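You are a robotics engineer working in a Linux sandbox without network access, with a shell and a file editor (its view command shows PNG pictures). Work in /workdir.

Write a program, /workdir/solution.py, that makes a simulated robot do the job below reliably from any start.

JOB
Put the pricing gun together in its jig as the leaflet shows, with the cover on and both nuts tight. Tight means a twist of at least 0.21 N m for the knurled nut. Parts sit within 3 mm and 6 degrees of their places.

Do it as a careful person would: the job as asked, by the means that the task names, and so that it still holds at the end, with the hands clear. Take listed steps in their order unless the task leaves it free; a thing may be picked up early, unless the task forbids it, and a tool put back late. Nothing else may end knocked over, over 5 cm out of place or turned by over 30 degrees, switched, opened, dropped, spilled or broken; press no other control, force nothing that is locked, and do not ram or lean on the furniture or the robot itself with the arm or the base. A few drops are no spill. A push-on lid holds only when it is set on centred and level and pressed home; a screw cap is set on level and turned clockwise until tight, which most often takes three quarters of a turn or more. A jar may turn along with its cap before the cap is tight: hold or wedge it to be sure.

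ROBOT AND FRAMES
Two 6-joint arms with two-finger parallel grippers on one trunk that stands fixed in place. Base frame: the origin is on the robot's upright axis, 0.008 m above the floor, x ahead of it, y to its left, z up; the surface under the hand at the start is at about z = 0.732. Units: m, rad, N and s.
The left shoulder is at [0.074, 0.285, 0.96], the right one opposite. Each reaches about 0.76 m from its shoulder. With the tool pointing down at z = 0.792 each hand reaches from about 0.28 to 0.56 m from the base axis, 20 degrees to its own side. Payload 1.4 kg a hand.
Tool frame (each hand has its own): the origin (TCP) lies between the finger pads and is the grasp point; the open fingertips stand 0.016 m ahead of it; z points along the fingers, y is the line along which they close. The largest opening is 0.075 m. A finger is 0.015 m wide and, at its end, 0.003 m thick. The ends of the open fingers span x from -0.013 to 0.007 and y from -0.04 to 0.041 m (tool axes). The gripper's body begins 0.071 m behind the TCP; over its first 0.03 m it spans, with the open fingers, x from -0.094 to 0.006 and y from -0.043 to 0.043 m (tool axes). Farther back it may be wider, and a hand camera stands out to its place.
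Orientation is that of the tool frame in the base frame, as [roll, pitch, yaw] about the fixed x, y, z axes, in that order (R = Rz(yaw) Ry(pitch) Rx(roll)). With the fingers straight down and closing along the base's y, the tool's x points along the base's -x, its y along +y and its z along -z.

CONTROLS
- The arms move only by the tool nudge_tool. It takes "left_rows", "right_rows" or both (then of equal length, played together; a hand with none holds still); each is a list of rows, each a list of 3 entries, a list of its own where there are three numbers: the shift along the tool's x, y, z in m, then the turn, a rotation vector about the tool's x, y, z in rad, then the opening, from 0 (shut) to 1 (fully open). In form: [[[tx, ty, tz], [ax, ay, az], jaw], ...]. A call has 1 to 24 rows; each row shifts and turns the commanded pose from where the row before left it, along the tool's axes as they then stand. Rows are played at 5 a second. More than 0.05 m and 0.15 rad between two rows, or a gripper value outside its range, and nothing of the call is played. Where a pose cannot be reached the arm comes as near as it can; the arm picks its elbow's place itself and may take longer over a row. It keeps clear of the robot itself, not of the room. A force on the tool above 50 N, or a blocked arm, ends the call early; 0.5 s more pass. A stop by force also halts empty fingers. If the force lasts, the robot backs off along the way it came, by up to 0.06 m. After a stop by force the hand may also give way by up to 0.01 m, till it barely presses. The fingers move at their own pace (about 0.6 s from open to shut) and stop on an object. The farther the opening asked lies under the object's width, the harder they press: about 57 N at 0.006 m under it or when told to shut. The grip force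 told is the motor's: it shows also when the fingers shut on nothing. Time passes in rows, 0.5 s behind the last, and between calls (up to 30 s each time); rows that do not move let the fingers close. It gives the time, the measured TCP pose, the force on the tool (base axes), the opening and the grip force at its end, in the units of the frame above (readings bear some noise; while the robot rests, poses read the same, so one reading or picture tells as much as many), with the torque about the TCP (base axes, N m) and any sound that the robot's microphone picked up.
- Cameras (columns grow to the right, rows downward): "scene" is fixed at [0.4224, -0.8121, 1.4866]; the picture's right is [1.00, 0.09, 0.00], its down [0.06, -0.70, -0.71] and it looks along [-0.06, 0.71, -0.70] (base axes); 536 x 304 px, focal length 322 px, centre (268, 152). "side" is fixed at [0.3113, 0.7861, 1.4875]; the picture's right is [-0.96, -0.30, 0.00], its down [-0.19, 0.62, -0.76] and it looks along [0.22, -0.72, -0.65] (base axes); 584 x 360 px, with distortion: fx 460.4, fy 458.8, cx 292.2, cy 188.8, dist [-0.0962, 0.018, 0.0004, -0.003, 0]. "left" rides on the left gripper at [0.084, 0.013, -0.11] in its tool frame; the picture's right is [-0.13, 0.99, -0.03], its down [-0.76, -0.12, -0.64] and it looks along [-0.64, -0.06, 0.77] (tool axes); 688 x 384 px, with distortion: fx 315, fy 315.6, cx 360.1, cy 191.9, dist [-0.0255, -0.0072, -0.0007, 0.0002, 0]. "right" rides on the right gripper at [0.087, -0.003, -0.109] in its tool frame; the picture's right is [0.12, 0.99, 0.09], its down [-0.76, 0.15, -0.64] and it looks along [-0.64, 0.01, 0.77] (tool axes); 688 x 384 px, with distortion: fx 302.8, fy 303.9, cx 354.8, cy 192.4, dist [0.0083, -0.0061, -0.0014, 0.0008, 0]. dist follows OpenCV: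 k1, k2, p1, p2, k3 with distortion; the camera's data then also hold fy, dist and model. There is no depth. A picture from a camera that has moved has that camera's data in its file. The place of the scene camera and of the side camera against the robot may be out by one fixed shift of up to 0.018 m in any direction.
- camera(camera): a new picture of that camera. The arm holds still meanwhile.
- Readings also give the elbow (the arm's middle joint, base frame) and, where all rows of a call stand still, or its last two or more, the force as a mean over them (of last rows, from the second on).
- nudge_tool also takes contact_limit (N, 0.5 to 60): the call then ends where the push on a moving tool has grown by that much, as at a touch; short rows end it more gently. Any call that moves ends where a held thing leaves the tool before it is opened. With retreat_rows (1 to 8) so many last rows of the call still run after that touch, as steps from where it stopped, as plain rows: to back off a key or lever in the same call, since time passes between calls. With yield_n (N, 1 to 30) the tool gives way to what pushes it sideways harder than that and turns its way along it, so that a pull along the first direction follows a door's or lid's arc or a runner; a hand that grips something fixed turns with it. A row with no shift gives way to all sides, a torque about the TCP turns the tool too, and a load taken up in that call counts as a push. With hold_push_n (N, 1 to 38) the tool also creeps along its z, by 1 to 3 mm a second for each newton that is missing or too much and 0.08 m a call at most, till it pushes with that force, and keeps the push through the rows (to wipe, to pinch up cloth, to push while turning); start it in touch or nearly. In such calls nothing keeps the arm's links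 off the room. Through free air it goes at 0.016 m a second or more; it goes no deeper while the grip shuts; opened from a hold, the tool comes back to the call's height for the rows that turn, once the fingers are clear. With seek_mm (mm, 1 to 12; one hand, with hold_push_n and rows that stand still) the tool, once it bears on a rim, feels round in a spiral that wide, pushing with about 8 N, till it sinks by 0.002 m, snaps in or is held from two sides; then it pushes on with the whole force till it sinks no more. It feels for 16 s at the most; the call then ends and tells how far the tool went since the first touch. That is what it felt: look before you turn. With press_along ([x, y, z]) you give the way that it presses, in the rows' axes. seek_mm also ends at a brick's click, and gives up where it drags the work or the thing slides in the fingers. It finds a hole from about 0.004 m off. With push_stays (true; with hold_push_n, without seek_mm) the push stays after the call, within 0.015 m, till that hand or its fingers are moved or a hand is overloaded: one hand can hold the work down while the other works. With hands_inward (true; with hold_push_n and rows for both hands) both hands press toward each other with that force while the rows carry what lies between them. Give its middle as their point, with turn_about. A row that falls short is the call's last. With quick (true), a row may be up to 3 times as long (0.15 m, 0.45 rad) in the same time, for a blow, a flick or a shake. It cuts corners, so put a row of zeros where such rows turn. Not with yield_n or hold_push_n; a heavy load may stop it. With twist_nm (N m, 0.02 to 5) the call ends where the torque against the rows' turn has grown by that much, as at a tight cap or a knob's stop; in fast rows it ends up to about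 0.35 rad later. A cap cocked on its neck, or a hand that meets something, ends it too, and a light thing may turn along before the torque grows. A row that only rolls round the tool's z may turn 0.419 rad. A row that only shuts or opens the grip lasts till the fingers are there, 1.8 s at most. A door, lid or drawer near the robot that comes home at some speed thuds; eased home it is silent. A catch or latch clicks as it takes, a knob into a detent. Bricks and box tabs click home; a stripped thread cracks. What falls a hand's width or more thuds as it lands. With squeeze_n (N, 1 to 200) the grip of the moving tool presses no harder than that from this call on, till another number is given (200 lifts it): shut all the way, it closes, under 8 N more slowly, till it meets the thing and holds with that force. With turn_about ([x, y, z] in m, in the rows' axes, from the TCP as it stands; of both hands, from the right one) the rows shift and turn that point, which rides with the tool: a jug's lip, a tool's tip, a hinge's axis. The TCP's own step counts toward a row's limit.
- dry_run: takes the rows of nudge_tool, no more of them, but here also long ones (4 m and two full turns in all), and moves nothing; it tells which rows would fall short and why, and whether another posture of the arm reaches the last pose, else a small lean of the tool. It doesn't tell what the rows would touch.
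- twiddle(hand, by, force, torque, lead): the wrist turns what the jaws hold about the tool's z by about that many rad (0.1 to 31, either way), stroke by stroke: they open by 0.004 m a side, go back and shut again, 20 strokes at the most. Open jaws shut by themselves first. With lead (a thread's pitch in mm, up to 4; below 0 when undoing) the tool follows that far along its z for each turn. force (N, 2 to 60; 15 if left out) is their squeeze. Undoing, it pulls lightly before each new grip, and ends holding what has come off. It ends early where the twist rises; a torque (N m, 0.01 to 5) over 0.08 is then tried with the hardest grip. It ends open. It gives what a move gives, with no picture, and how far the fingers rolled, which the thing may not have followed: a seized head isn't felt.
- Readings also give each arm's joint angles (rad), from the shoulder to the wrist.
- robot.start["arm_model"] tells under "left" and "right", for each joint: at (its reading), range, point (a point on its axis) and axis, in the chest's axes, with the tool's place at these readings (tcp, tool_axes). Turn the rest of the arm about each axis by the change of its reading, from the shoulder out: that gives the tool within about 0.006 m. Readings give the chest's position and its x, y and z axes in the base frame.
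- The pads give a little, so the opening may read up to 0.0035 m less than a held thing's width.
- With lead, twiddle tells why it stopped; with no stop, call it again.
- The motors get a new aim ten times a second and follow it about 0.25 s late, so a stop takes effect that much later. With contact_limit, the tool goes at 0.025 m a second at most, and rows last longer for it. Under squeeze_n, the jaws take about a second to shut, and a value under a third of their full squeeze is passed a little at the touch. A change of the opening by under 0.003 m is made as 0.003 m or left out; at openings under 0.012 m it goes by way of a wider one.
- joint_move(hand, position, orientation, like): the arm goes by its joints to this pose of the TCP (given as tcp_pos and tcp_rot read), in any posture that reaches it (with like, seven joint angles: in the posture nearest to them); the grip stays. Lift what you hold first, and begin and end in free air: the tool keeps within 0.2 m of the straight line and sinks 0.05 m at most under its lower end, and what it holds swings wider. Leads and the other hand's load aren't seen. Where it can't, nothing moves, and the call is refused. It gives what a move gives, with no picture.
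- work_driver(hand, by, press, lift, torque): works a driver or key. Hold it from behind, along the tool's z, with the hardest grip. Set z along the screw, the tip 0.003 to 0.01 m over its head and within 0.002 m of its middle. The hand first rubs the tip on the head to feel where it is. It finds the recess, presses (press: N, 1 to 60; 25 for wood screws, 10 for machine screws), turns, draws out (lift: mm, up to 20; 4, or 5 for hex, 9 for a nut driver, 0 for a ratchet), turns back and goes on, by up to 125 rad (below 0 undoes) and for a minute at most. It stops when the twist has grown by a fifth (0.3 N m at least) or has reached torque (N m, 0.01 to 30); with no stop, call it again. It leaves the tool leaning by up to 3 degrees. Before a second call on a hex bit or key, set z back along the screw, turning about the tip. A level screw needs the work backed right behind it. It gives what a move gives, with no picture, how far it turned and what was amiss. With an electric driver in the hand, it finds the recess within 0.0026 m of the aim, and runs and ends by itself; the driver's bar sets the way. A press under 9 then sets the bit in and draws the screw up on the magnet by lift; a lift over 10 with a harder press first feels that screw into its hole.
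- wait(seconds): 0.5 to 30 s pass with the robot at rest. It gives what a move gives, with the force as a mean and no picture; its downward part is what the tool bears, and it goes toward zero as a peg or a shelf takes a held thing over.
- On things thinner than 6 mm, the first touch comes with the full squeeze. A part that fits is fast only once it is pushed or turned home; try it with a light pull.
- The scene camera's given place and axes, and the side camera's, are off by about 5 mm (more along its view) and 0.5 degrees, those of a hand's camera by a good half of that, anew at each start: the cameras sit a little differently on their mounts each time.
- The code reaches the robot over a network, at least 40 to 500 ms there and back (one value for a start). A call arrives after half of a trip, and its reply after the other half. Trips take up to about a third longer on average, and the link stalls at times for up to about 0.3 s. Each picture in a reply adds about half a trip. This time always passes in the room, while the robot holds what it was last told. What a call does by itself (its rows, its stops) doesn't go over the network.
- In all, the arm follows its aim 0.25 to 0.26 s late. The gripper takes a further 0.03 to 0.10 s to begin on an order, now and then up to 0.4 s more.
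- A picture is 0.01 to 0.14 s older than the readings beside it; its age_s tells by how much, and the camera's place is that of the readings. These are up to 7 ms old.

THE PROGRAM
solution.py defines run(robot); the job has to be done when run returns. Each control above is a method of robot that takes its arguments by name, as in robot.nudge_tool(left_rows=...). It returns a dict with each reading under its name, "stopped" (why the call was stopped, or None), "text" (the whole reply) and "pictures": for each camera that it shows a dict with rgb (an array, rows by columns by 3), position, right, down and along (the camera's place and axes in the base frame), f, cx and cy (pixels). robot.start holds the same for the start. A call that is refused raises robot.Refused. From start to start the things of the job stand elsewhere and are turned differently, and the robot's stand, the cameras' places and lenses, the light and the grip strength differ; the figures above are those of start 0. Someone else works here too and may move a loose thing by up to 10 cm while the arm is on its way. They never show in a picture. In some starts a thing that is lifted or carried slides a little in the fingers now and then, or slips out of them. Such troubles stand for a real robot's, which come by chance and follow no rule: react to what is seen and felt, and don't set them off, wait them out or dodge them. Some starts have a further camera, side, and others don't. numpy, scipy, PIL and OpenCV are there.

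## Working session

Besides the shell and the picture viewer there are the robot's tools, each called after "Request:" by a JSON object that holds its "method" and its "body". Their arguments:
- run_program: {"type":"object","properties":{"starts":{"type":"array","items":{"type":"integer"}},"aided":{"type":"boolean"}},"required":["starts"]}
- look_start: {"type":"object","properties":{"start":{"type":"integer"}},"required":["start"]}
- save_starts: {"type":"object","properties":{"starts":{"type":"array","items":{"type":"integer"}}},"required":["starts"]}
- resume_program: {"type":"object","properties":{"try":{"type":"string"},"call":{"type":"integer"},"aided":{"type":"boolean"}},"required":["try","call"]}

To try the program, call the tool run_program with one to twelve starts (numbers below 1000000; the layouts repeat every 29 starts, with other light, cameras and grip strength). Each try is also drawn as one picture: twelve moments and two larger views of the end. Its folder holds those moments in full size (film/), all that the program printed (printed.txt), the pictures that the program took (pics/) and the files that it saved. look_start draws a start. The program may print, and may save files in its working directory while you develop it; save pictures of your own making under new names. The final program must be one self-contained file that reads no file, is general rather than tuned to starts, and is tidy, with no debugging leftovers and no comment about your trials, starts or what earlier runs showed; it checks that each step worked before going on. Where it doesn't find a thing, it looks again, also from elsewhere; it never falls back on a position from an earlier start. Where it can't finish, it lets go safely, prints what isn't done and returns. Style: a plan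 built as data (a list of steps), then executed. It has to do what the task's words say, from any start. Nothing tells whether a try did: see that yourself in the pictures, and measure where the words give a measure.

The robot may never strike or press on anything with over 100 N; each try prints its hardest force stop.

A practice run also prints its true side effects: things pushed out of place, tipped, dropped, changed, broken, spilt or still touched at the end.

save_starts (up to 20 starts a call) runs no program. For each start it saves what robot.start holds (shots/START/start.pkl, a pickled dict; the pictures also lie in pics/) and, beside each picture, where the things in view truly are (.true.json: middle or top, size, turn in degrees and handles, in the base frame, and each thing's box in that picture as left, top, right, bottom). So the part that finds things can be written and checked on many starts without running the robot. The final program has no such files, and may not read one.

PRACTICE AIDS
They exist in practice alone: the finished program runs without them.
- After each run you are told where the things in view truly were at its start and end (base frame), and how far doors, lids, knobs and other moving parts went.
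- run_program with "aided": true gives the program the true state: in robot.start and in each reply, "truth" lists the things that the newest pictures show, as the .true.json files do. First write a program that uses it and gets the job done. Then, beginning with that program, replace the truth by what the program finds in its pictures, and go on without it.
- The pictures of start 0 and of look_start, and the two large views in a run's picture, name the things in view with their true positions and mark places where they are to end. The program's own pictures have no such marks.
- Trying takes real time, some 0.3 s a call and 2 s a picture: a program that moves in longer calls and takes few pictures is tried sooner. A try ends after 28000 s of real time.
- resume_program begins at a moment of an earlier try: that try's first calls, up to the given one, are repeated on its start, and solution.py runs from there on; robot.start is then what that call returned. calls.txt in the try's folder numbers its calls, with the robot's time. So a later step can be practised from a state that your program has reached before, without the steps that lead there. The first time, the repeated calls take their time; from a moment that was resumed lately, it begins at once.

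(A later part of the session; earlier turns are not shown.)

```bash
cd /workdir && cat src/f_plan.py src/g_skills.py
```

```text
# ---------------------------------------------------------------- choosing grasps

TILTS = np.arange(-10, 56, 5) * DEG
HEADINGS = np.arange(-180, 180, 10) * DEG
PAD = np.array([-0.002, 0, 0.012])
TRAVEL_HEIGHT = 0.085
PARKED = (0.27, 0.34, 0.1, 0.0)
PICK_GAP, RELEASE_GAP = 0.016, 0.008


def hand_points(width, gap):
    """Points all over the gripper and its camera, with the fingers on a part and opened by the gap."""
    cube = np.array([(x, y, z) for x in (-13, 13) for y in (-23, 23) for z in (-20, 5)]) * MM
    camera = apply(pose([0.083, 0, -0.109], turn([0, -0.7, 0])), cube)
    shares = np.linspace(0, 1, 7)[:, None, None]
    points = gripper_pieces(width)[:4]
    for piece in gripper_pieces(width + gap) + [camera]:
        first, second = np.triu_indices(len(piece), 1)
        points.append((piece[first] + shares * (piece[second] - piece[first])).reshape(-1, 3))
    return np.unique(np.vstack(points).round(4), axis=0).astype(np.float32)


def grip_poses(kind, size):
    """The tool's poses in the part's frame, by grip, tilt and heading; a round part has every heading."""
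    poses = []
    for x, y, heading, _ in kind.grips:
        axes = pointing(HEADINGS if kind.round else np.array([heading * DEG]), TILTS[:, None])
        tools = np.zeros(axes.shape[:2] + (4, 4)) + np.eye(4)
        tools[..., :3, :3] = axes
        tools[..., :2, 3] = np.array([x, y]) * size - (axes @ PAD)[..., :2]
        tools[..., 2, 3] = kind.spare * size - (axes[..., 2, :] @ gripper_pieces(0.0)[0].T).min(-1)
        poses.append(tools)
    return np.array(poses)


def strain(arm, tools, top):
    """A cost for each pose of the tool, the higher the nearer a joint comes to its end there or above it."""
    raised = tools.copy()
    raised[..., 2, 3] = top
    joints = arm.joints_for(tools)
    room = np.minimum(leeway(joints), leeway(arm.joints_for(raised), stretched=-0.2))
    body = tools[..., :2, 3] - 0.04 * tools[..., :2, 0]
    apart = np.hypot((body[..., 0] - 0.35).clip(0), (body[..., 1] * SIDES[arm.hand] + PARKED[1]).clip(0))
    return np.where((room > 0) & (apart > 0.16), 8 * np.exp(-np.abs(room) / 0.07) + 0.3 * joints[..., 5] ** 2, np.inf)


class Access:
    """How well each arm can hold a part at one place, by grip and tilt, each at its best heading."""

    def __init__(self, world, relief, kind, frame, seating=False):
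        self.tools = frame @ grip_poses(kind, world.size)
        costs = np.array([strain(arm, self.tools, world.shell[2, 3] + TRAVEL_HEIGHT) for arm in world.rig.arms])
        for index, (*_, width) in enumerate(kind.grips):
            reached = np.isfinite(costs[:, index]).any(0)
            tools = self.tools[index, reached].astype(np.float32)
            points = hand_points(width * world.size, RELEASE_GAP if seating else PICK_GAP)
            placed = points @ tools[:, :3, :3].transpose(0, 2, 1) + tools[:, None, :3, 3]
            costs[:, index, reached] += relief.crowding(placed, aloof=points[:, 2] < -0.005)
        easy_tilt = 0.6 if not seating else 0.18 if kind is NUT else 0.24
        self.each = costs + ((TILTS[:, None] - 0.05) / easy_tilt) ** 2
        self.headings, self.costs = self.each.argmin(-1), self.each.min(-1)

    def tool(self, arm, grip, tilt):
        return self.tools[grip, tilt, self.headings[arm, grip, tilt]]


class Transfer:
    """The best way to take a part at one place and put it down at another; shunned adds to the costs."""

    def __init__(self, world, kind, source, target, shunned=()):
        costs = source.costs + target.costs
        for arm, grip, tilt in shunned:
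            costs[arm, grip, max(tilt - 1, 0):tilt + 2] += 2.5
        self.choice = np.unravel_index(costs.argmin(), costs.shape)
        self.cost, self.arm = costs[self.choice], world.rig.arms[self.choice[0]]
        self.width = kind.grips[self.choice[1]][3] * world.size
        self.take, self.put = source.tool(*self.choice), target.tool(*self.choice)
        self.stopover = None


def free_places(world, relief, kind):
    """Poses on the board at which the part would lie clear of everything, the handiest first."""
    around = np.vstack([at_height(inset(kind.outline, -10), 1), kind.hull + UP, UP]) * world.size
    yaws = np.arange(0, 360, 360 if kind.round else 45 if kind is HEAD else 30) * DEG
    frames = [world.in_shell(x, y, 0, yaw) for x in range(-225, 226, 25) for y in range(-195, -20, 25) for yaw in yaws]
    points = np.array([apply(frame, around) for frame in frames])
    clear = (relief.crowding(points) < 0.3) & (world.beyond_board(points).max(1) < 0.003)
    return sorted((frame for frame, ok in zip(frames, clear) if ok),
                  key=lambda frame: np.hypot(frame[0, 3] - 0.33, frame[1, 3]))[:16 if kind.round else 40]


def plan_transfer(world, thing, seat, detour=5.0):
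    """Straight to the seat, or first to a free place if that is easier by more than the detour costs."""
    kind, relief = thing.kind, Relief(world, but=thing)
    source, target = Access(world, relief, kind, thing.frame), Access(world, relief, kind, seat, seating=True)
    best = Transfer(world, kind, source, target, thing.shunned)
    least = best.cost - detour + 30 * (lean_of(thing.frame) > 0.1)
    for frame in free_places(world, relief, kind) if least > source.costs.min() + target.costs.min() else ():
        between = Access(world, relief, kind, frame)
        first = Transfer(world, kind, source, between, thing.shunned)
        total = first.cost + Transfer(world, kind, between, target).cost
        if total < least:
            best, least, first.stopover = first, total, frame
    return best


def longest_stroke(world, nut, seat):
    """The arm, its first tool pose and the angle of the widest clockwise turn that the nut can be given in one go."""
    access, strokes = Access(world, Relief(world, but=nut), NUT, seat), []
    for index, tilt in np.ndindex(2, len(TILTS)):
        costs = access.each[index, 0, tilt]
        labels, count = ndimage.label(costs < max(5, access.each.min() + 3))
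        for label in range(1, count + 1):
            run = np.flatnonzero(labels == label)
            merit = min(len(run), 20) - 2 * costs[run].mean()
            strokes.append((merit, world.rig.arms[index], access.tools[0, tilt, run[-1]], np.ptp(HEADINGS[run])))
    return max(strokes, key=lambda stroke: stroke[0])[1:]

# ---------------------------------------------------------------- skills

class Trouble(Exception):
    """A step did not work out."""


OVERVIEWS = ((0.31, 0.13, -0.1, -0.15), (0.48, 0.14, -0.1, 0.18), (0.5, 0.3, 0.05, 0.15), (0.32, 0.33, 0.05, -0.15))
OVERVIEW_HEIGHT = 0.93
ROUGH_BOARD_HEIGHT = 0.745


class Worker:
    def __init__(self, robot):
        self.rig = Rig(robot)
        self.world = World(self.rig)

    @staticmethod
    def overview(arm, x, y, heading, tilt):
        side = SIDES[arm.hand]
        return pose([x, side * y, OVERVIEW_HEIGHT], pointing(side * heading, tilt))

    def viewpoint(self, arm, target, axes, height=TRAVEL_HEIGHT):
        """The tool pose with these axes whose camera has the target just above the fingertips."""
        eye, ray = axes @ arm.mount[:3, 3], axes @ [-np.sin(24 * DEG), 0, np.cos(24 * DEG)]
        return pose(target - eye + ray * (self.world.shell[2, 3] + height + eye[2] - target[2]) / ray[2], axes)

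    def any_viewpoint(self, arm, target, aside=0.0, tilt=0.0, height=TRAVEL_HEIGHT):
        straight = np.arctan2(*(target - ARM_BASES[arm.hand])[1::-1])
        tools = (self.viewpoint(arm, target, pointing(straight + aside, lean), height) for lean in np.arange(tilt, 0.8, 0.05))
        return next((tool for tool in tools if leeway(arm.joints_for(tool)) > 0.05), None)

    def raised(self, tool):
        return shifted(tool, UP * max(self.world.shell[2, 3] + TRAVEL_HEIGHT - tool[2, 3], 0))

    def way_to(self, arm, tool):
        """Straight up to the travel height, then across to the tool pose or to above it."""
        lifted = self.raised(arm.aim)
        return arm.line(arm.aim, lifted, 0.02) + arm.sweep(lifted, self.raised(tool))

    def park(self, arm):
        rest = self.overview(arm, *PARKED)
        if np.linalg.norm((arm.aim - rest)[:3, 3]) > 0.02:
            self.rig.play({arm: self.way_to(arm, rest)})

    def travel(self, arm, tool, opening=None):
        self.park(self.rig.other(arm))
        way = self.way_to(arm, tool)
        self.rig.play({arm: way if opening is None else way + [opening]})

    def survey(self):
        pictures = []
        for view in OVERVIEWS:
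            self.rig.play({arm: [0.002] + arm.sweep(arm.aim, self.overview(arm, *view)) for arm in self.rig.arms})
            pictures += [self.world.shoot(arm) for arm in self.rig.arms]
        return pictures

    def find_shell(self, pictures):
        world, fits = self.world, []
        doubt = spread(0.012, 0.012, 0.012, 0.04, 0.04, 0.12)
        found = [spot for picture in pictures for spot in islice(spots([picture], SHELL, ROUGH_BOARD_HEIGHT, MM), 2)]
        for _, frame, picture in sorted(found, key=lambda spot: -spot[0])[:14]:
            guess = inverse(picture.frame) @ frame
            start = fit_silhouette(picture, SHELL.shape, guess, doubt, MM, likeness(picture, "blue"))
            fits.append((locate(picture, SHELL.shape, start, doubt / 6, MM), picture))
        fit, picture = max(fits, key=lambda each: each[0].support * min(each[0].visible, 0.6))
        frame = picture.frame @ fit.seen
        world.shell = pose(frame[:3, 3], turn(UP * yaw_of(frame)))
        world.sightings = [(picture.arm, picture.joints, fit, MM)]
        world.calibrate()
        return fits

    def get_bearings(self):
        world = self.world
        pictures = self.survey()
        self.find_shell(pictures)
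        for picture in pictures:
            world.anchor(picture)
        for arm in self.rig.arms:
            rest = arm.aim
            for aside, tilt, height in ((0.0, 0.0, 0.12), (0.7, 0.1, 0.09), (-0.7, 0.35, 0.09)):
                tool = self.any_viewpoint(arm, world.in_shell(-20, 0, 10)[:3, 3], aside, tilt, height)
                if tool is not None:
                    self.rig.play({arm: arm.sweep(arm.aim, tool)})
                    pictures.append(world.look(arm))
            self.rig.play({arm: arm.sweep(arm.aim, rest)})
        return pictures

    def find_all(self, pictures):
        for thing in self.world.things:
            if not thing.fitted:
                find(self.world, pictures, thing)
                note("found", thing.kind.name, thing.score, None if thing.frame is None else (thing.frame[:3, 3] * 1e3, round(yaw_of(thing.frame) / DEG), round(lean_of(thing.frame) / DEG)))  # DEV

    def sight(self, picture, thing, enough):
        """Looks for a loose part where it was, then all over the picture."""
        score, frame = inspect(self.world, picture, thing, thing.frame)
        note(" sight", thing.kind.name, score, step_between(thing.frame, frame) / np.repeat([MM, DEG], 3), picture.anchored)  # DEV
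        if score < enough:
            return find(self.world, [picture], thing)
        thing.frame = frame
        return True

    def pick(self, thing, transfer):
        """False if the part is not as the transfer expects it."""
        arm, world, planned = transfer.arm, self.world, thing.frame
        grip = inverse(planned) @ transfer.take
        target = apply(transfer.take, UP * PAD_POINT)
        self.travel(arm, self.viewpoint(arm, target, transfer.take[:3, :3]), float(transfer.width + PICK_GAP))
        for lift, enough in (((thing.kind.height - thing.kind.spare + 10) * world.size, 0.55), (0.0, 0.3)):
            picture = world.look(arm)
            if not self.sight(picture, thing, enough):
                return False
            change = step_between(transfer.take, thing.frame @ grip)
            if np.linalg.norm(change[:3]) > 0.012 or np.linalg.norm(change[3:]) > 0.15:
                return False
            goal = shifted(picture.to_arm @ thing.frame @ grip, UP * lift)
            self.rig.nudge(arm, goal)
        self.rig.settle(arm, goal, 0.0015)
        note(" at grip", (arm.tool - goal)[:3, 3] * 1e3, arm.force)  # DEV
        self.rig.play({arm: [0.0]})
        note(" shut", arm.opening * 1e3, transfer.width * 1e3)  # DEV
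        arm.held, arm.width = thing, transfer.width
        arm.hold = inverse(arm.tool) @ picture.to_arm @ thing.frame
        arm.hold[1, 3] = inverse(grip)[1, 3]
        self.check_hold(world.look(arm))
        arm.hold = arm.seen_hold
        return True

    def check_hold(self, picture, height=None):
        """Fits the held part in its own hand's picture; height is that of its foot, where that is known."""
        arm, world = picture.arm, self.world
        guess = inverse(arm.mount) @ arm.hold
        sigmas = np.r_[2 * MM, 0.7 * MM, 1.0 * MM, 0.4 * DEG, 1.0 * DEG, 1.0 * DEG]
        if height is not None:
            foot = (picture.frame @ guess)[2, 3]
            guess = pose(guess[:3, 3] * (picture.frame[2, 3] - height) / (picture.frame[2, 3] - foot), guess[:3, :3])
            sigmas[2] = 0.3 * MM
        tool = picture.frame @ inverse(arm.mount)
        upright = pose(apply(tool, UP * PAD_POINT), pointing(np.arctan2(-tool[0, 1], tool[1, 1]), 0.0))
        doubt = carried(spread(*sigmas), upright, picture.frame @ guess)
        fit = locate(picture, arm.held.kind.shape, guess, doubt, world.size)
        arm.seen_hold = arm.mount @ fit.seen
        note("  hold", fit.support, fit.visible, step_between(np.eye(4), arm.seen_hold @ inverse(arm.hold)) / np.repeat([MM, DEG], 3))  # DEV
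        return picture.frame @ fit.seen

    def watch(self, arm, watcher, height=None):
        """The held part's pose, by a new picture from the watcher's camera."""
        world = self.world
        picture = self.picture = world.look(watcher)
        if watcher is arm:
            return self.check_hold(picture, height)
        guess = inverse(picture.frame) @ arm.tool @ arm.hold
        fit = locate(picture, arm.held.kind.shape, guess, spread(*[3 * MM] * 3, *[DEG] * 3), world.size)
        note("  watch", fit.support, fit.visible, step_between(guess, fit.seen) / np.repeat([MM, DEG], 3), world.sightings[-1][2].support, world.sightings[-1][2].count)  # DEV
        return picture.frame @ fit.seen

    @staticmethod
    def aligned(arm, part, seat, height):
        """The tool pose that has the held part over its seat, with its foot at the height."""
        axes = turn(UP * yaw_of(part)) if arm.held.kind.round else seat[:3, :3]
        return pose([*seat[:2, 3], height], axes) @ inverse(part) @ arm.tool

    def post_watcher(self, watcher):
        """Brings the free hand's camera beside the gun's end."""
        target = self.world.in_shell(-200 if watcher.hand == "left" else 235, -10, 10)[:3, 3]
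        straight = np.arctan2(*(target - ARM_BASES[watcher.hand])[1::-1])
        self.rig.play({watcher: self.way_to(watcher, self.any_viewpoint(watcher, target, -straight, 0.0, 0.11))})

    def engage(self, transfer, seat_at, entry, sink):
        arm, world, rig = transfer.arm, self.world, self.rig
        thing = arm.held
        self.travel(arm, transfer.put)
        watcher = self.watcher = rig.other(arm) if thing.kind is COVER else arm
        if watcher is not arm:
            self.post_watcher(watcher)
        for attempt in range(8):
            for count in range(4):
                part = self.watch(arm, watcher)
                seat, top = world.in_shell(*seat_at), world.in_shell(0, 0, entry)[2, 3]
                goal = self.aligned(arm, part, seat, top + 0.005)
                miss = (goal - arm.tool)[:3, 3]
                note(" hover", miss * 1e3, step_between(arm.tool, goal)[3:] / DEG, self.picture.anchored, (self.picture.to_arm @ seat - seat)[:3, 3] * 1e3)  # DEV
                if np.linalg.norm(miss[:2]) < 0.0015 and abs(miss[2]) < 0.003:
                    break
                if count < 3:
                    rig.nudge(arm, goal)
            rig.nudge(arm, self.aligned(arm, part, seat, top - 0.008), 0.004)
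            part = self.watch(arm, watcher)
            depth = world.in_shell(0, 0, entry)[2, 3] - part[2, 3]
            note(" TRY", thing.kind.name, attempt, "depth", depth * 1e3, "off", step_between(world.in_shell(*seat_at), part) / np.repeat([MM, DEG], 3), "lag", (arm.tool - arm.aim)[:3, 3] * 1e3, arm.force)  # DEV
            if depth > sink:
                return part
            centre = shifted(arm.aim, [*(seat - part)[:2, 3], 0])
            rig.play({arm: [arm.joints_for(shifted(centre, [x, y, 0])) for x, y in [*ring(0, 0, 0.005, 8), (0.005, 0), (0, 0)]]})
            part = self.watch(arm, watcher)
            depth = world.in_shell(0, 0, entry)[2, 3] - part[2, 3]
            note(" WIG", thing.kind.name, attempt, "depth", depth * 1e3, "off", step_between(world.in_shell(*seat_at), part) / np.repeat([MM, DEG], 3), "lag", (arm.tool - arm.aim)[:3, 3] * 1e3, arm.force)  # DEV
            if depth > sink:
                return part
            rig.play({arm: arm.line(arm.aim, shifted(arm.aim, UP * (arm.tool[2, 3] - arm.aim[2, 3] + 0.007)))})
        raise Trouble(f"the {thing.kind.name} does not go on")

    def insert(self, transfer, seat_at, entry):
        arm, world, rig = transfer.arm, self.world, self.rig
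        thing = arm.held
        part = self.engage(transfer, seat_at, entry, 0.0035)
        seat = world.in_shell(*seat_at)
        rig.play({arm: arm.line(arm.aim, shifted(arm.aim, UP * (arm.tool[2, 3] - arm.aim[2, 3] + seat[2, 3] - part[2, 3] - 0.005)), 0.005)})
        part = self.watch(arm, self.watcher)
        note(" home", step_between(seat, part) / np.repeat([MM, DEG], 3), "lag", (arm.tool - arm.aim)[:3, 3] * 1e3, arm.force)  # DEV
        self.release(arm, RELEASE_GAP)
        thing.frame, thing.fitted = seat, True

    def release(self, arm, gap):
        arm.held = None
        self.rig.play({arm: [float(arm.width + gap), None] + arm.line(arm.aim, self.raised(arm.aim), 0.015)})

    def set_down(self, transfer):
        arm, thing = transfer.arm, transfer.arm.held
        self.travel(arm, transfer.put)
        goal = self.aligned(arm, self.watch(arm, arm), transfer.stopover, transfer.stopover[2, 3] - 0.002)
        self.rig.nudge(arm, goal)
        self.release(arm, PICK_GAP)
        thing.frame = transfer.stopover

    def fetch(self, thing, seat_at):
        for _ in range(8):
            if thing.frame is None:
                self.find_all([picture for picture in self.survey() if self.world.anchor(picture)])
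                continue
            transfer = plan_transfer(self.world, thing, self.world.in_shell(*seat_at))
            note("plan", thing.kind.name, transfer.arm.hand, np.arcsin(-transfer.take[2, 0]) / DEG, transfer.cost, transfer.stopover is not None)  # DEV
            if self.pick(thing, transfer):
                if transfer.stopover is None:
                    return transfer
                self.set_down(transfer)
        raise Trouble(f"could not take hold of the {thing.kind.name}")
```

```bash
cd /workdir && cat exp/s3.py exp/s4.py exp/dev.py exp/pl.py lib.py tl.py exp/det.py
```

```text
SEATS=[(HEAD,(-91.93,1.06,FLOOR,0),PIN_TOP),(INK,(*PINS['ink'],FLOOR),PIN_TOP),(FEED,(*PINS['feed'],FLOOR),PIN_TOP),(ROLL,(*HUB,FLOOR),PIN_TOP),(GUIDE,(*PINS['guide'],FLOOR),PIN_TOP),(TRIGGER,(31.03,-23.38,FLOOR,-0.2*DEG),PIN_TOP),(COVER,(0,0,WALL),24.0)]
def nut_test(w,th,stud,limit):
    W=w.world;rig=w.rig
    tr=w.fetch(th,(*stud,THREAD_START));arm=tr.arm
    w.engage(tr,(*stud,THREAD_START),STUD_TOP,0.002)
    checkpoint(w)
    w.release(arm,PICK_GAP);th.frame=W.in_shell(*stud,THREAD_START);th.fitted=True
    arm,tools=longest_stroke(Access(W,Relief(W,th),NUT,W.in_shell(*stud,LID),0.012),rig.arms)
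    note('stroke',arm.hand,len(tools),np.arcsin(-tools[0][2,0])/DEG)
    wide=float(23.4*W.size+0.012)
    w.travel(arm,tools[0],wide);W.look(arm);rig.nudge(arm,tools[0])
    rig.play({arm:[wide]},squeeze_n=25)
    J=[arm.joints_for(W.in_shell(*stud,LID)@pose(rotation=turn(UP*-a))@inverse(W.in_shell(*stud,LID))@tools[0]) for a in np.arange(0,(len(tools)-1)*10*DEG,0.14)]
    for n in range(45):
        rig.play({arm:[0.0]});o=arm.opening
        ok=rig.play({arm:J[1:]},twist_nm=0.2)
        note('stroke',n,ok,o*1e3,arm.torque,arm.force,step_between(arm.tool_at(J[-1]),arm.tool)/np.repeat([MM,DEG],3))
        if not ok: break
        rig.play({arm:[wide]+J[-2::-1]})
    for _ in range(3):
        rig.play({arm:[None,None,None]});note('rest',arm.torque,arm.force,step_between(arm.aim,arm.tool)/np.repeat([MM,DEG],3))
    k=int(np.argmin([abs(j-arm.joints).max() for j in J]))
    rig.play({arm:[wide]+J[k::-1]});checkpoint(w);W.look(arm)
    rig.play({arm:[0.0]},squeeze_n=200);t0=arm.tool
    for a in np.arange(1,40)*0.02:
        S=W.in_shell(*stud,LID)
        ok=rig.play({arm:[arm.joints_for(S@pose(rotation=turn(UP*-a))@inverse(S)@tools[0]),None,None,None]})
        note('step',a,ok,arm.torque,arm.force,'turned',step_between(t0,arm.tool)[5],'lag',step_between(arm.aim,arm.tool)[5]/DEG)
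        if abs(arm.torque[2])>limit or not ok: break
    arm.width=0.0234;w.release(arm,0.012);th.frame=W.in_shell(*stud,LID);W.look(arm)
def run(robot):
    w=Worker(robot);P=w.get_bearings();W=w.world
    W.things=[Thing(k) for k in (COVER,TRIGGER,ROLL,HEAD,FEED,INK,GUIDE,NUT,NUT)]
    w.find_all(P[:8])
    try:
        for k,seat,entry in SEATS:
            th=[t for t in W.things if t.kind is k][0]
            w.insert(w.fetch(th,seat),seat,entry);checkpoint(w)
        W.landmark=closed_shape()
        for t in W.things: t.enclosed=t.fitted
        for th,stud,limit in zip(W.things[-2:],STUDS,(0.35,1.5)): nut_test(w,th,stud,limit)
    except Trouble as e: print(e)
    for a in w.rig.arms: w.park(a)
def nut_test(w,th,stud):
    W=w.world;rig=w.rig
    tr=w.fetch(th,(*stud,THREAD_START));arm=tr.arm
    w.engage(tr,(*stud,THREAD_START),STUD_TOP,0.0037)
    w.release(arm,PICK_GAP);th.frame=W.in_shell(*stud,THREAD_START);th.fitted=True
    arm,tools=longest_stroke(Access(W,Relief(W,th),NUT,W.in_shell(*stud,LID),0.016),rig.arms)
    note('stroke',arm.hand,len(tools),np.arcsin(-tools[0][2,0])/DEG)
    wide=float(23.4*W.size+0.016);firm=float(23.4*W.size-0.0025)
    w.travel(arm,tools[0],wide);W.look(arm);rig.nudge(arm,tools[0]);checkpoint(w)
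    S=W.in_shell(*stud,LID);span=(len(tools)-1)*10*DEG
    at=lambda a:arm.joints_for(S@pose(rotation=turn(UP*-a))@inverse(S)@tools[0])
    arc=lambda a,b,p:[at(x) for x in np.linspace(a,b,int(abs(b-a)/p)+2)[1:]]
    def say(*a): note(*a,'t',_spy.log[-1][2]['time'],'open',arm.opening*1e3,_spy.log[-1][2][arm.hand+'_finger_force'],arm.torque,arm.force,step_between(arm.aim,arm.tool)/np.repeat([MM,DEG],3))
    now=0
    for n in range(int(62/span)):
        ok=rig.play({arm:[wide]+arc(now,0,0.42)+[None]},quick=True);say('back',ok)
        ok=rig.play({arm:[firm]+arc(0,span,0.25)+[None,None]},quick=True);say('stroke',n,ok)
        now=span if ok else min(np.linspace(0,span,60),key=lambda a:abs(at(a)-arm.joints).max())
        if n%4==3: W.look(arm)
        if arm.torque[2]>0.22 or not ok or arm.opening<0.018: break
    for _ in range(2): rig.play({arm:[None,None]});say('rest')
    rig.play({arm:[wide]+arc(now,span/2,0.14)});checkpoint(w);W.look(arm)
    rig.play({arm:[0.0]});t0=arm.tool;a=span/2
    for d,cnt in ((-0.02,6),(0.02,16)):
      for _ in range(cnt):
        a+=d;ok=rig.play({arm:[at(a),None,None]});say('step',a-span/2,ok,'turned',step_between(t0,arm.tool)[5]/DEG)
    arm.width=0.0234;w.release(arm,0.012);th.frame=W.in_shell(*stud,LID);W.look(arm)
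def run(robot):
    w=Worker(robot);P=w.get_bearings();W=w.world
    W.things=[Thing(k) for k in (COVER,TRIGGER,ROLL,HEAD,FEED,INK,GUIDE,NUT,NUT)]
    w.find_all(P[:8])
    try:
        th=W.things[0];w.insert(w.fetch(th,(0,0,WALL)),(0,0,WALL),24.0)
        W.landmark=closed_shape();th.enclosed=True;checkpoint(w)
        nut_test(w,W.things[-2],STUDS[1 if W.shell[1,3]<0.04 else 0])
    except Trouble as e: print(e)
    for a in w.rig.arms: w.park(a)


import pickle as _pk, time as _tm
class _Spy:
    def __init__(s,r): s._r=r;s.start=r.start;s.Refused=r.Refused;s.log=[('start',{},s._strip(r.start))]
    def _strip(s,o): return dict(o,pictures={c:{k:v for k,v in p.items() if k!='rgb'} for c,p in o.get('pictures',{}).items()})
    def __getattr__(s,n):
        def call(**k):
            t=_tm.time();o=getattr(s._r,n)(**k);s.log.append((n,k,dict(s._strip(o),real=_tm.time()-t)))
            extra=[l for l in o['text'].split('\n') if n!='camera' and not l.startswith(('time','left_','right_','chest','left joints','right joints'))]
            if extra: note('  !!',extra)
            return o
        return call
_spy=None
def checkpoint(w):
    W=w.world
    S=dict(arms=[{k:v for k,v in a.__dict__.items() if k!='held'} for a in w.rig.arms],held=[W.things.index(a.held) if a.held else None for a in w.rig.arms],size=W.size,shell=W.shell,doubt=W.doubt,closed=W.landmark is not SHELL.shape,
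      sight=[(w.rig.arms.index(a),j,f.__dict__,s) for a,j,f,s in W.sightings],things=[(t.kind.name,{k:v for k,v in t.__dict__.items() if k!='kind'}) for t in W.things])
    _pk.dump(S,open('state%d.pkl'%(len(_spy.log)-1),'wb'));note('CHECKPOINT')
def restore(robot,S):
    w=Worker.__new__(Worker);w.rig=Rig.__new__(Rig);w.rig.robot=robot;w.rig.arms=[];W=w.world=World.__new__(World)
    def make(c,d): o=c.__new__(c);o.__dict__.update(d);return o
    K={k.name:k for k in (COVER,TRIGGER,ROLL,HEAD,FEED,INK,GUIDE,NUT)}
    W.things=[make(Thing,dict(Thing(K[n]).__dict__,**d)) for n,d in S['things']]
    w.rig.arms=[make(Arm,dict(d,held=None if h is None else W.things[h])) for d,h in zip(S['arms'],S['held'])]
    W.rig=w.rig;W.size,W.shell,W.doubt=S['size'],S['shell'],S['doubt'];W.landmark=closed_shape() if S['closed'] else SHELL.shape;W.board_colours={}
    W.sightings=[(w.rig.arms[a],j,make(Fit,f),s) for a,j,f,s in S['sight']]
    return w
def note(*a):
    with np.printoptions(precision=2,suppress=True,linewidth=200): print(len(_spy.log)-1 if _spy else '',*[round(float(x),2) if isinstance(x,(float,np.floating)) else x for x in a],file=open('dbg.txt','a'))
_run=run
def run(robot):
    global _spy
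    _spy=_Spy(robot);t=_tm.time()
    try: _run(_spy)
    finally: _pk.dump(_spy.log,open('log.pkl','wb'));note('real s',_tm.time()-t,'cpu',_tm.process_time())
import sys,time; sys.path.insert(0,'.')
from lib import *
SEATS=[(HEAD,(-91.93,1.06,FLOOR,0)),(INK,(*PINS['ink'],FLOOR)),(FEED,(*PINS['feed'],FLOOR)),(ROLL,(*HUB,FLOOR)),(GUIDE,(*PINS['guide'],FLOOR)),(TRIGGER,(31.03,-23.38,FLOOR,-0.2*DEG)),(COVER,(0,0,WALL)),(NUT,(*STUDS[0],28.7)),(NUT,(*STUDS[1],28.7))]
class R: pass
for s in map(int,sys.argv[1:]):
    r=R();r.start=start(s);rig=Rig(r);W=World.__new__(World);W.rig=rig;T=truth(s)
    for d in glob.glob('runs/01*_start%d'%s):
        have={t['name'] for t in T};T=T+[t for t in all_truth(pickle.load(open(d+'/log.pkl','rb'))[:27]) if t['name'] not in have]
    if not any(t['name']=='pricing gun shell' for t in T): continue
    CL={t['name']:t for t in T if t['name'] not in KINDS and 'shell' not in t['name'] and 'board' not in t['name']}
    def gap(tool,w):
        p=apply(tool,hand_points(w+PICK_GAP));o=[]
        for n,t in CL.items():
            q=(p-t['centre'])@turn(UP*t.get('yaw',0)*DEG);h=np.array(t.get('size',[.2,.2,.075]))/2
            d=np.linalg.norm((np.abs(q)-h).clip(0),axis=1).min() if 'pot' not in n else np.hypot((np.hypot(q[:,0],q[:,1])-h[0]).clip(0),(q[:,2]-h[2]).clip(0)).min()
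            if d<0.012: o.append('{%s %.0f}'%(n[-5:],d*1e3))
        return ''.join(o)
    sh=[t for t in T if t['name']=='pricing gun shell'][0]
    W.shell=pose([*sh['centre'][:2],sh['foot_top_z'][0]],turn(UP*sh['yaw']*DEG));W.size=sh['size'][0]/255.1;W.things=[]
    for k,F,t in true_things(W,T):
        th=Thing(k);th.frame=F;W.things.append(th)
    m=np.zeros(level_grid(CELL,0).shape[:2],np.uint8)
    for t in CL.values():
        h=np.array(t.get('size',[.2,.2,0])[:2])/2;paint(m,((SQUARE if 'leaf' in t['name'] else ring(0,0,1))*h@turn(UP*t.get('yaw',0)*DEG)[:2,:2].T+t['centre'][:2]-WORK_AREA[0])/CELL)
    W.clutter=cv2.distanceTransform(cv2.dilate(m,disc(10)),cv2.DIST_L2,3)*CELL
    out=[];t0=time.time()
    for k,seat in SEATS:
        c=[t for t in W.things if t.kind is k and not t.fitted]
        if not c: out.append('-');continue
        th=c[0];S=W.in_shell(*seat);o=''
        for _ in range(3):
            tr=plan_transfer(W,th,S)
            o+='%s%d/%.0f'%(tr.arm.hand[0],round(np.arcsin(-tr.take[2,0])/DEG),tr.cost)+gap(tr.take,tr.width)+gap(tr.put,tr.width).upper()
            if tr.stopover is None: break
            th.frame=tr.stopover;o+='>'
        out.append(o);th.frame=S;th.fitted=True
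    W.things=[t for t in W.things if t.kind is not NUT]
    for st in STUDS:
        a,tl,sp=longest_stroke(W,None,W.in_shell(*st,LID));out.append('|%s%d:%d'%(a.hand[0],round(np.arcsin(-tl[2,0])/DEG),round(sp/DEG)))
    out.append(''.join(gap(Worker.overview(a,*v),0) for a in rig.arms for v in OVERVIEWS+(PARKED,)))
    print(s,' '.join(out),'%.0fs'%(time.time()-t0),flush=True)
import glob as _g
for _f in sorted(_g.glob('/workdir/src/*.py')): exec(compile(open(_f).read(),_f,'exec'))
from tl import *
np.set_printoptions(precision=3,suppress=True,linewidth=170)
def draw(pic,items,size,k=2,box=None,im=None):
    if im is None:
        im=np.ascontiguousarray(pic.rgb[...,::-1])
    x0,y0,w,h=box or (0,0,pic.width,pic.height)
    im=cv2.warpAffine(im,np.array([[k,0,-x0*k],[0,k,-y0*k]],float),(int(w*k),int(h*k)),flags=cv2.INTER_CUBIC)
    for n,(sh,seen) in enumerate(items):
        o=Outline(pic,sh,seen,size)
        if len(o.points)==0: continue
        for u in (o.place(seen)[0]-[x0,y0])*k: cv2.circle(im,(int(u[0]*8),int(u[1]*8)),6,[(0,255,255),(0,255,0),(255,0,255)][n%3],-1,cv2.LINE_AA,3)
    return im
KINDS={'print head':HEAD,'ink roller':INK,'feed wheel':FEED,'price label roll':ROLL,'guide roller':GUIDE,'trigger lever':TRIGGER,'pricing gun cover':COVER,'knurled nut':NUT}
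def true_things(W,T):
    sh=[t for t in T if t['name']=='pricing gun shell'][0]
    S=pose([*sh['centre'][:2],sh['foot_top_z'][0]],turn(UP*sh['yaw']*DEG));C=W.shell@inverse(S)
    return [(KINDS[t['name']],C@pose(np.array(t['centre'])-UP*KINDS[t['name']].height*W.size/2,turn(UP*t['yaw']*DEG)),t) for t in T if t['name'] in KINDS]
def all_truth(L):
    out={}
    for e in L:
        for t in e[2].get('truth') or []: out[(t['name'],tuple(np.round(t.get('centre',[0]),2)) if 'nut' in t['name'] else 0)]=t
    return list(out.values())
def note(*a): print(*a)
import json,glob,pickle,numpy as np,cv2
def truth(s):
    out={}
    for f in glob.glob(f'shots/{s}/pics/*.true.json'):
        for t in json.load(open(f))['things']:
            out[(t['name'],tuple(t.get('centre',t.get('top',[]))))]=t
    return list(out.values())
def start(s): return pickle.load(open(f'shots/{s}/start.pkl','rb'))
def sheet(ims,cols,path,scale=1):
    h=max(i.shape[0] for i in ims);w=max(i.shape[1] for i in ims)
    rows=(len(ims)+cols-1)//cols
    S=np.zeros((rows*h,cols*w,3),np.uint8)
    for k,i in enumerate(ims):
        if i.ndim==2: i=cv2.cvtColor(i,cv2.COLOR_GRAY2BGR)
        S[k//cols*h:k//cols*h+i.shape[0],k%cols*w:k%cols*w+i.shape[1]]=i
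    if scale!=1:S=cv2.resize(S,None,fx=scale,fy=scale,interpolation=cv2.INTER_CUBIC if scale>1 else cv2.INTER_AREA)
    cv2.imwrite(path,S)
def pics(run):
    L=pickle.load(open(glob.glob(f'runs/{run:03d}_*/log.pkl')[0],'rb'));out=[];last=None
    for k,e in enumerate(L):
        o=e[2]
        if 'left_tcp_pos' in o: last=o
        if e[0]=='camera':
            c=e[1]['camera'];out.append(dict(o['pictures'][c],cam=c,k=k,read=last,truth=o.get('truth')))
    return out
def bgr(p): return np.ascontiguousarray(p['rgb'][...,::-1])
def lab(im,t): cv2.putText(im,str(t),(3,16),0,0.6,(0,255,255),1,cv2.LINE_AA); return im
def crop(im,cx,cy,w,h,k):
    M=np.array([[k,0,-(cx-w/2)*k],[0,k,-(cy-h/2)*k]],float)
    return cv2.warpAffine(im,M,(int(w*k),int(h*k)),flags=cv2.INTER_CUBIC)
def load(run):
    d=run if '/' in run else 'runs/'+run
    L=pickle.load(open(d+'/log.pkl','rb'));F=[f for f in sorted(glob.glob(d+'/pics/*.png'),key=lambda f:int(f.split('/')[-1].split('_')[0])) if '/000_' not in f];i=0
    for c,p in L[0][2]['pictures'].items(): p['file']=f'{d}/pics/000_{c}.png'
    for e in L[1:]:
        for c,p in e[2]['pictures'].items(): p['file']=F[i];assert c in F[i];i+=1
    return L
def withrgb(o): return dict(o,pictures={c:dict(p,rgb=cv2.imread(p['file'])[...,::-1].copy()) for c,p in o['pictures'].items()})
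class Done(Exception): pass
class Replay:
    class Refused(Exception): pass
    def __init__(s,run,until=10**9): s.L=load(run);s.k=0;s.start=withrgb(s.L[0][2]);s.until=until
    def __getattr__(s,n):
        def call(**k):
            s.k+=1
            if s.k>=len(s.L) or s.k>s.until or s.L[s.k][0]!=n: raise Done(s.k)
            return withrgb(s.L[s.k][2])
        return call
def film(run,ks,cols=3,scale=0.75,path='v/a.png'):
    L=load(run);sheet([lab(cv2.imread(p['file']),k) for k in ks if k<len(L) for p in L[k][2]['pictures'].values()],cols,path,scale)
import sys,time; sys.path.insert(0,'.')
from lib import *
for d in sys.argv[1:]:
    r=Replay(d);w=Worker(r);P=w.get_bearings()[:8];W=w.world;T=true_things(W,all_truth(r.L[:r.k]));t0=time.time();out=[]
    for k in (COVER,TRIGGER,ROLL,HEAD,FEED,INK,GUIDE,NUT,NUT):
        th=Thing(k);W.things.append(th)
        if not find(W,P,th): out.append('%s MISSING %.2f'%(k.name,th.score));continue
        c=lambda F:apply(F,UP*k.height*W.size/2)
        e,F,t=min([(np.linalg.norm(c(F)-c(th.frame)),F,t) for kk,F,t in T if kk is k],key=lambda x:x[0])
        dy=0 if k.round else wrap(yaw_of(F)-yaw_of(th.frame))/DEG;dz=(c(th.frame)-c(F))[2]
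        out.append('%s %.2f'%(k.name[:3],th.score)+(' [e%.0f dz%.0f y%.0f t%.0f/%d]'%(e*1e3,dz*1e3,dy,lean_of(th.frame)/DEG,t['tilt']) if e>.008 or abs(dz)>.003 or abs(dy)>4 or t['tilt']>3 or lean_of(th.frame)>3*DEG else ''))
    ex=[]
    for k in (COVER,TRIGGER,ROLL,HEAD,FEED,INK,GUIDE,NUT):
        th=Thing(k);find(W,P,th);ex.append(round(float(th.score),2))
    print(d[-7:],'; '.join(out),'| false',ex,'%.0fs'%(time.time()-t0),flush=True)
```

```bash
cd /workdir && export OMP_NUM_THREADS=1 OPENBLAS_NUM_THREADS=1 && sed -i 's/hand_points(w+PICK_GAP)/hand_points(w,PICK_GAP)/' exp/pl.py && (python exp/pl.py $(seq 0 14) > /tmp/p1.txt 2>&1 & python exp/pl.py $(seq 15 28) > /tmp/p2.txt 2>&1; wait; cat /tmp/p1.txt /tmp/p2.txt)
```

```text
0 l30/2>r15/2 r10/2 r10/0 r10/1 r15/3 l20/5 r5/1 r10/1 r15/5{shirt 1} |r10:150 |r5:170  1s
1 l0/5 r20/4 r15/1 r15/2 r25/5 l5/1 l15/3 r15/3 r5/2 |l5:210 |r5:160  1s
2 l5/1 l5/2 l15/2 r10/0>l10/1 r45/3>l10/2 l15/2>l5/3 l20/3 r5/0>l5/1 l50/50>l20/5 |l5:210 |l35:130  2s
3 l0/5 r10/2 r10/0 r10/1 r-10/6{n pot 10} l5/2 l0/1>r5/1 r10/3 r5/0 |l10:210 |r5:170  1s
4 l5/2 r30/6 r30/5 r30/5 r20/1>l10/2 l25/2>l5/3 l20/3 l15/3 r40/3>r15/3 |l5:220 |r30:130  2s
5 l5/5{aflet 0} l30/6 l5/0 r5/0>l5/0 l5/1 l-10/6 l5/1 r10/1{shirt 7}>l5/0 r15/3 |l5:210 |l15:170  1s
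6 l5/3 r20/4 r15/1 r20/3 r25/5 l5/0>r10/2 r15/2 r20/4 r10/1 |l15:210 |r10:160  1s
7 l5/1 r20/4 r20/2 r25/4 r30/6 l10/3 r20/4 r20/4 r10/2 |l15:190 |r15:150  1s
8 l25/1>l10/1 r25/6 r20/2 r25/4 r5/0>l15/2 l10/2 r20/3 r25/6 r15/2 |l15:190 |r15:140  1s
9 l-5/3 r25/5 r20/2 r20/3 r5/0>l10/1 l5/1 l5/1 r20/5 r5/1 |l10:210 |l20:160  1s
10 l5/2 r10/2 r10/0 r10/1 r15/4 l25/1>r5/1 r5/1 r10/2 r10/1 |l10:210 |r5:170  1s
11 l20/3 r15/1>l5/2 r5/0>l10/0 l25/5 l25/5 l5/1 l-10/4 r35/2{shirt 6}>l5/1 r20/5 |l10:200 |l35:120  2s
12 l20/6{aflet 0} r30/7{shirt 6} l15/1 r30/5 r40/3>l15/3 l5/1>l10/2 r25/4 r45/4>l10/1 r15/2 |l10:210 |r20:130  1s
13 l5/2 r15/3 r25/3 r15/2 r25/5 l5/2 r10/1 r15/4 r15/3 |l5:210 |r5:170  1s
14 l15/2 r20/4 r15/1 r20/3{shirt 11} r25/5 l20/3 l0/1>r10/1 r15/4 r5/1 |l10:190 |r5:160  1s
15 l10/3 r25/6 r20/3 r30/5 r30/2>l15/2 l0/1>l10/3 l35/10 r30/3>l10/1 r15/2 |l10:200 |r25:130  2s
16 l5/1 r20/4 r15/1 r15/1 r20/4 l0/3 l5/1 r15/2 r15/3 |l5:210 |l15:170  1s
17 l10/4{aflet 8} r25/6 r20/2 r20/3 r5/0>l5/1 l0/7{aflet 11} l5/3 r5/1>l5/0 r5/1 |l0:210 |r5:150  2s
18 l10/1>l15/2 l20/4 r15/2 r25/4 r30/7 l-5/1>r15/2 r20/3 r20/5 r10/1 |l35:140 |r10:160  1s
19 l5/2 l5/2 l25/3 r25/1>l15/1 l35/7 l15/2 l-10/5 l15/2 r20/4 |l10:200 |l40:120  1s
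20 l10/3 r25/6 l10/1 r30/5 l20/4 l10/4 r40/10 r5/0>l10/2 r20/4 |l15:170 |r30:130  1s
21 l0/3 r25/1>l5/2 r30/5 r5/0>l5/0 r25/1{shirt 10}>l5/2 l0/5 l5/1 r10/0>l5/0 r15/2 |l0:210 |l15:190  2s
22 l10/1 r10/0>l5/2 r5/0>l5/0 r20/1>l10/0 r5/0>l10/2 l10/8 l15/2 r5/0>l5/1 l20/4 |l10:200 |l30:140  3s
23 l5/5 r25/5 r20/2 r20/5{shirt 0} r30/6 l10/0>r15/2 r15/2 r20/5{shirt 4} r5/1 |l5:210 |r10:160  1s
24 l10/2 r10/2 r10/0 r10/2{shirt 0} r15/3 l5/0>r5/1 r5/1 r5/1 r5/0 |l10:210 |r0:170  1s
25 l10/1 r25/5 l20/2 r20/3 r5/0>l5/2 l10/2 l10/1 r20/5 r10/1 |l5:210 |r10:150  1s
26 l5/4 r5/0>l5/2 r35/7 r5/0>l15/1 l25/5 l5/3 l-10/5 r5/0>l10/1 r20/5 |l15:200 |r30:110  2s
27 l15/7 r25/6 l5/1 r25/4 l5/2 l5/2 r15/2 r5/0>l5/0 r10/1 |l5:210 |r10:150  1s
28 l40/4>l5/1 r25/5 r20/2 r20/3 r30/6 l15/2>l10/2 l10/2 r20/5 r5/1 |l5:210 |r10:150  1s
```

```bash
cd /workdir && ls runs && grep -h " home" runs/013*/dbg.txt runs/014*/dbg.txt | cut -c1-150 | head -40; grep -h " shut" runs/013*/dbg.txt | awk '{printf "%s/%s  ",$3,$4}'; echo; grep -h "  hold" runs/013_*start1/dbg.txt | cut -c1-90 | head -40
```

```text
002_start1
004_start0
005_start0
006_start4
007_start0
008_start0
009_start0
010_start0
010_start4
011_start11
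011_start12
011_start14
011_start16
011_start2
011_start21
011_start23
011_start26
011_start27
011_start6
012_start1
012_start10
012_start5
013_start1
013_start10
013_start5
013_start9
014_start1
014_start9
53  home [ 0.42  0.04  0.51 -0.28  0.1   0.41] lag [ 0.75 -1.21  5.44] [ 2.8 -0.8  3.2]
101  home [ -0.58   0.56   0.4    0.57  -0.15 149.78] lag [0.36 2.22 5.13] [1.  1.1 2. ]
122  home [ -0.08   0.28  -0.23  -0.54   0.26 139.53] lag [0.22 2.1  5.18] [1.  1.5 1.2]
144  home [  0.98  -0.1    1.93   0.15  -0.08 159.3 ] lag [0.51 0.87 6.9 ] [-1.1 -1.6  1.2]
162  home [ -1.68   1.04   2.22   0.01  -0.11 119.63] lag [2.56 0.57 6.13] [-4.7 -4.6  0.9]
236  home [ 0.95  0.15  1.05  0.17 -0.25  0.18] lag [ 1.41 -1.26  5.91] [ 2.8 -2.   1.1]
255  home [0.43 0.93 0.42 0.13 0.13 0.48] lag [ 1.83 -1.79  6.27] [ 1.1 -0.3  2.6]
48  home [ 0.3  -0.54  0.1   0.09 -0.08 -0.5 ] lag [2.19 1.88 4.94] [-4.1 -2.1  0.7]
69  home [ -0.79   0.5    0.45   0.46  -0.5  139.68] lag [4.35 1.93 5.26] [0.6 0.9 0.5]
93  home [ -0.47   0.18  -0.56  -0.31  -0.03 119.25] lag [2.17 2.34 4.26] [3.4 1.5 0.3]
114  home [-0.43 -0.97  1.68 -0.21 -0.05 89.89] lag [0.42 0.19 5.5 ] [1.9 0.6 0.5]
132  home [ -1.26   1.33  -1.18   0.54  -0.14 120.25] lag [-1.06  0.45  4.44] [4.2 2.4 2.6]
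170  home [-0.54  0.02 -0.6   0.    0.14  0.18] lag [0.32 1.46 4.46] [-0.1  0.6  1.5]
187  home [-0.25 -1.18  1.76 -0.14 -0.25 -0.26] lag [ 2.48 -0.27  5.57] [-1.8 -0.3  0.9]
46  home [ 0.45  0.03  0.62  0.31 -0.11  0.32] lag [-0.73  1.23  5.87] [-1.2 -0.2  2. ]
66  home [  1.27   3.88  -2.73   0.21  -1.26 120.46] lag [ 1.2  -0.77  3.32] [-0.8  0.3  2.7]
85  home [ -0.48   0.64  -0.66   0.18  -0.22 139.87] lag [ 1.92 -1.32  4.11] [-0.7  1.3  2.2]
107  home [ -0.32  -0.66   1.29   0.05  -0.89 119.91] lag [0.34 0.35 6.11] [-2.8  1.6  3.6]
148  home [  0.15   0.72  -0.2    0.13  -0.49 120.11] lag [ 1.34 -0.7   4.78] [ 1.  -0.3  1.7]
169  home [-0.47  0.23 -0.26  0.31  0.1   0.34] lag [ 0.23 -1.82  4.73] [-2.3  2.1  2. ]
201  home [-1.17 -3.23  0.79 -0.41 -0.33 -0.  ] lag [ 0.87 -2.33  5.52] [1.3 0.2 1.8]
44  home [ 0.46  0.16  0.3  -0.46  0.01 -0.29] lag [-1.13  1.22  5.35] [0.3 0.2 2.4]
61  home [ -1.19   1.35   1.54   0.75   0.06 120.39] lag [1.17 3.8  6.54] [-1.  -0.5  1.1]
81  home [ -0.19   0.29  -0.05   0.6    0.42 129.67] lag [0.67 1.62 5.07] [1.1 1.1 1. ]
101  home [  0.36  -0.44   1.48   1.25  -0.42 119.83] lag [-0.65 -1.37  5.22] [ 0.2 -0.1  2. ]
128  home [ -1.1   -0.42   0.05   0.12  -0.6  129.42] lag [ 2.13 -1.71  4.67] [0.5 0.7 2.5]
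144  home [ 0.28 -0.35  0.51 -0.06  0.18 -0.01] lag [ 0.46 -2.89  5.04] [-2.7  1.6  3. ]
162  home [ 2.28 -1.61  2.27 -0.57 -1.02 -0.37] lag [ 1.92 -1.07  6.47] [ 1.3 -1.1  2.1]
47  home [ 0.72 -0.14  1.28  0.19  0.35  1.02] lag [1.62 0.27 3.94] [ 0.7 -0.5  2.3]
49  home [ 0.41 -2.02  1.9  -0.56 -0.87  0.15] lag [-0.17 -1.79  3.48] [ 0.5 -0.8  2.6]
28.2/29.0  11.7/13.24  29.8/30.81  48.2/48.03  14.2/15.33  16.6/17.04  36.3/36.81  23.0/23.73  22.7/23.72  27.4/27.93  11.2/12.74  28.4/29.66  46.1/46.31  13.3/14.78  16.2/16.42  16.2/16.41  35.3/35.46  22.0/22.85  22.3/22.83  28.1/28.99  12.1/13.23  29.3/30.75  47.2/47.9  14.0/15.28  16.8/16.97  35.9/36.69  22.6/23.65  26.8/27.7  11.2/12.64  27.9/29.43  45.0/45.85  12.7/14.63  15.8/16.24  34.3/35.09  20.3/22.61  21.3/22.6  
39   hold 0.79 0.67 [-1.06  0.06 -0.14  0.04  0.47 -0.17]
41   hold 0.9 0.72 [ 0.26 -0.03 -0.27 -0.11  0.59  0.2 ]
43   hold 0.85 0.69 [-0.02 -0.06  0.03 -0.04 -0.01  0.26]
45   hold 0.86 0.69 [-0.28 -0.    0.3   0.03 -0.26  0.1 ]
45   hold 0.83 0.7 [ 0.24 -0.02 -0.35 -0.01  0.14  0.16]
47   hold 0.86 0.68 [-0.18  0.01  0.25 -0.05  0.01 -0.04]
49   hold 0.82 0.69 [-0.22 -0.05  0.29  0.   -0.24  0.17]
51   hold 0.82 0.68 [-0.31  0.05  0.36 -0.02 -0.48 -0.24]
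53   hold 0.93 0.65 [ 0.19  0.   -0.18 -0.04  0.27 -0.02]
63   hold 0.71 0.48 [-0.56  0.07  1.05 -0.01  0.27 -0.  ]
65   hold 0.86 0.51 [-1.16  0.15  1.89  0.11 -0.01 -0.07]
67   hold 0.85 0.48 [-0.96  0.11  1.61  0.03  0.23 -0.02]
69   hold 0.81 0.49 [-1.15 -0.04  1.62 -0.03  0.58  0.01]
71   hold 0.81 0.5 [-1.31  0.05  1.86  0.01  0.33 -0.01]
73   hold 0.88 0.49 [-0.83  0.1   1.39  0.01  0.37 -0.01]
73   hold 0.69 0.49 [ 1.25 -0.   -1.52  0.02 -0.88 -0.  ]
75   hold 0.74 0.49 [-0.87  0.03  1.3  -0.02  0.05  0.01]
77   hold 0.71 0.49 [-1.47  0.07  2.37  0.08  0.14 -0.03]
79   hold 0.83 0.49 [-1.46  0.15  2.42  0.06 -0.11 -0.03]
81   hold 0.6 0.5 [-0.57  0.01  1.84  0.08 -0.56 -0.05]
83   hold 0.81 0.49 [-1.54  0.02  2.44  0.1   0.18 -0.04]
83   hold 0.62 0.49 [-0.93 -0.04  1.4   0.13 -0.11 -0.05]
85   hold 0.74 0.49 [-0.6   0.21  1.26  0.01  0.32 -0.02]
87   hold 0.9 0.49 [-0.57  0.25  1.41 -0.02 -0.01 -0.  ]
89   hold 0.69 0.49 [-1.22  0.06  1.55 -0.01  0.52 -0.  ]
91   hold 0.88 0.49 [-0.91  0.24  1.41 -0.01  0.66 -0.01]
91   hold 0.74 0.49 [ 0.35  0.17 -0.33  0.02 -0.17 -0.01]
93   hold 0.79 0.5 [-1.2  -0.01  1.77  0.    0.29  0.  ]
95   hold 0.78 0.49 [-1.15 -0.1   1.4  -0.01  0.43  0.01]
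97   hold 0.79 0.5 [-1.24 -0.07  1.52  0.01  0.57 -0.  ]
99   hold 0.86 0.49 [-1.07 -0.03  1.52 -0.06  0.41  0.02]
101   hold 0.76 0.49 [-0.53  0.08  0.72 -0.01  0.91 -0.  ]
110   hold 0.66 0.62 [-1.34  0.09  0.02 -0.08  0.57 -0.01]
112   hold 0.84 0.64 [ 0.24 -0.01 -0.65 -0.01  0.97 -0.  ]
114   hold 0.8 0.63 [ 0.29 -0.05 -0.84  0.05  0.67 -0.01]
116   hold 0.79 0.63 [ 0.15  0.05 -0.53  0.15  0.72 -0.02]
118   hold 0.71 0.63 [ 0.37  0.02 -0.94  0.07  0.6  -0.02]
120   hold 0.8 0.64 [ 0.35 -0.01 -0.96  0.17  0.81 -0.02]
122   hold 0.74 0.63 [ 0.16  0.03 -0.69  0.16  0.65 -0.03]
132   hold 0.65 0.8 [-0.57 -0.39 -2.49 -1.77  0.57  0.59]
```

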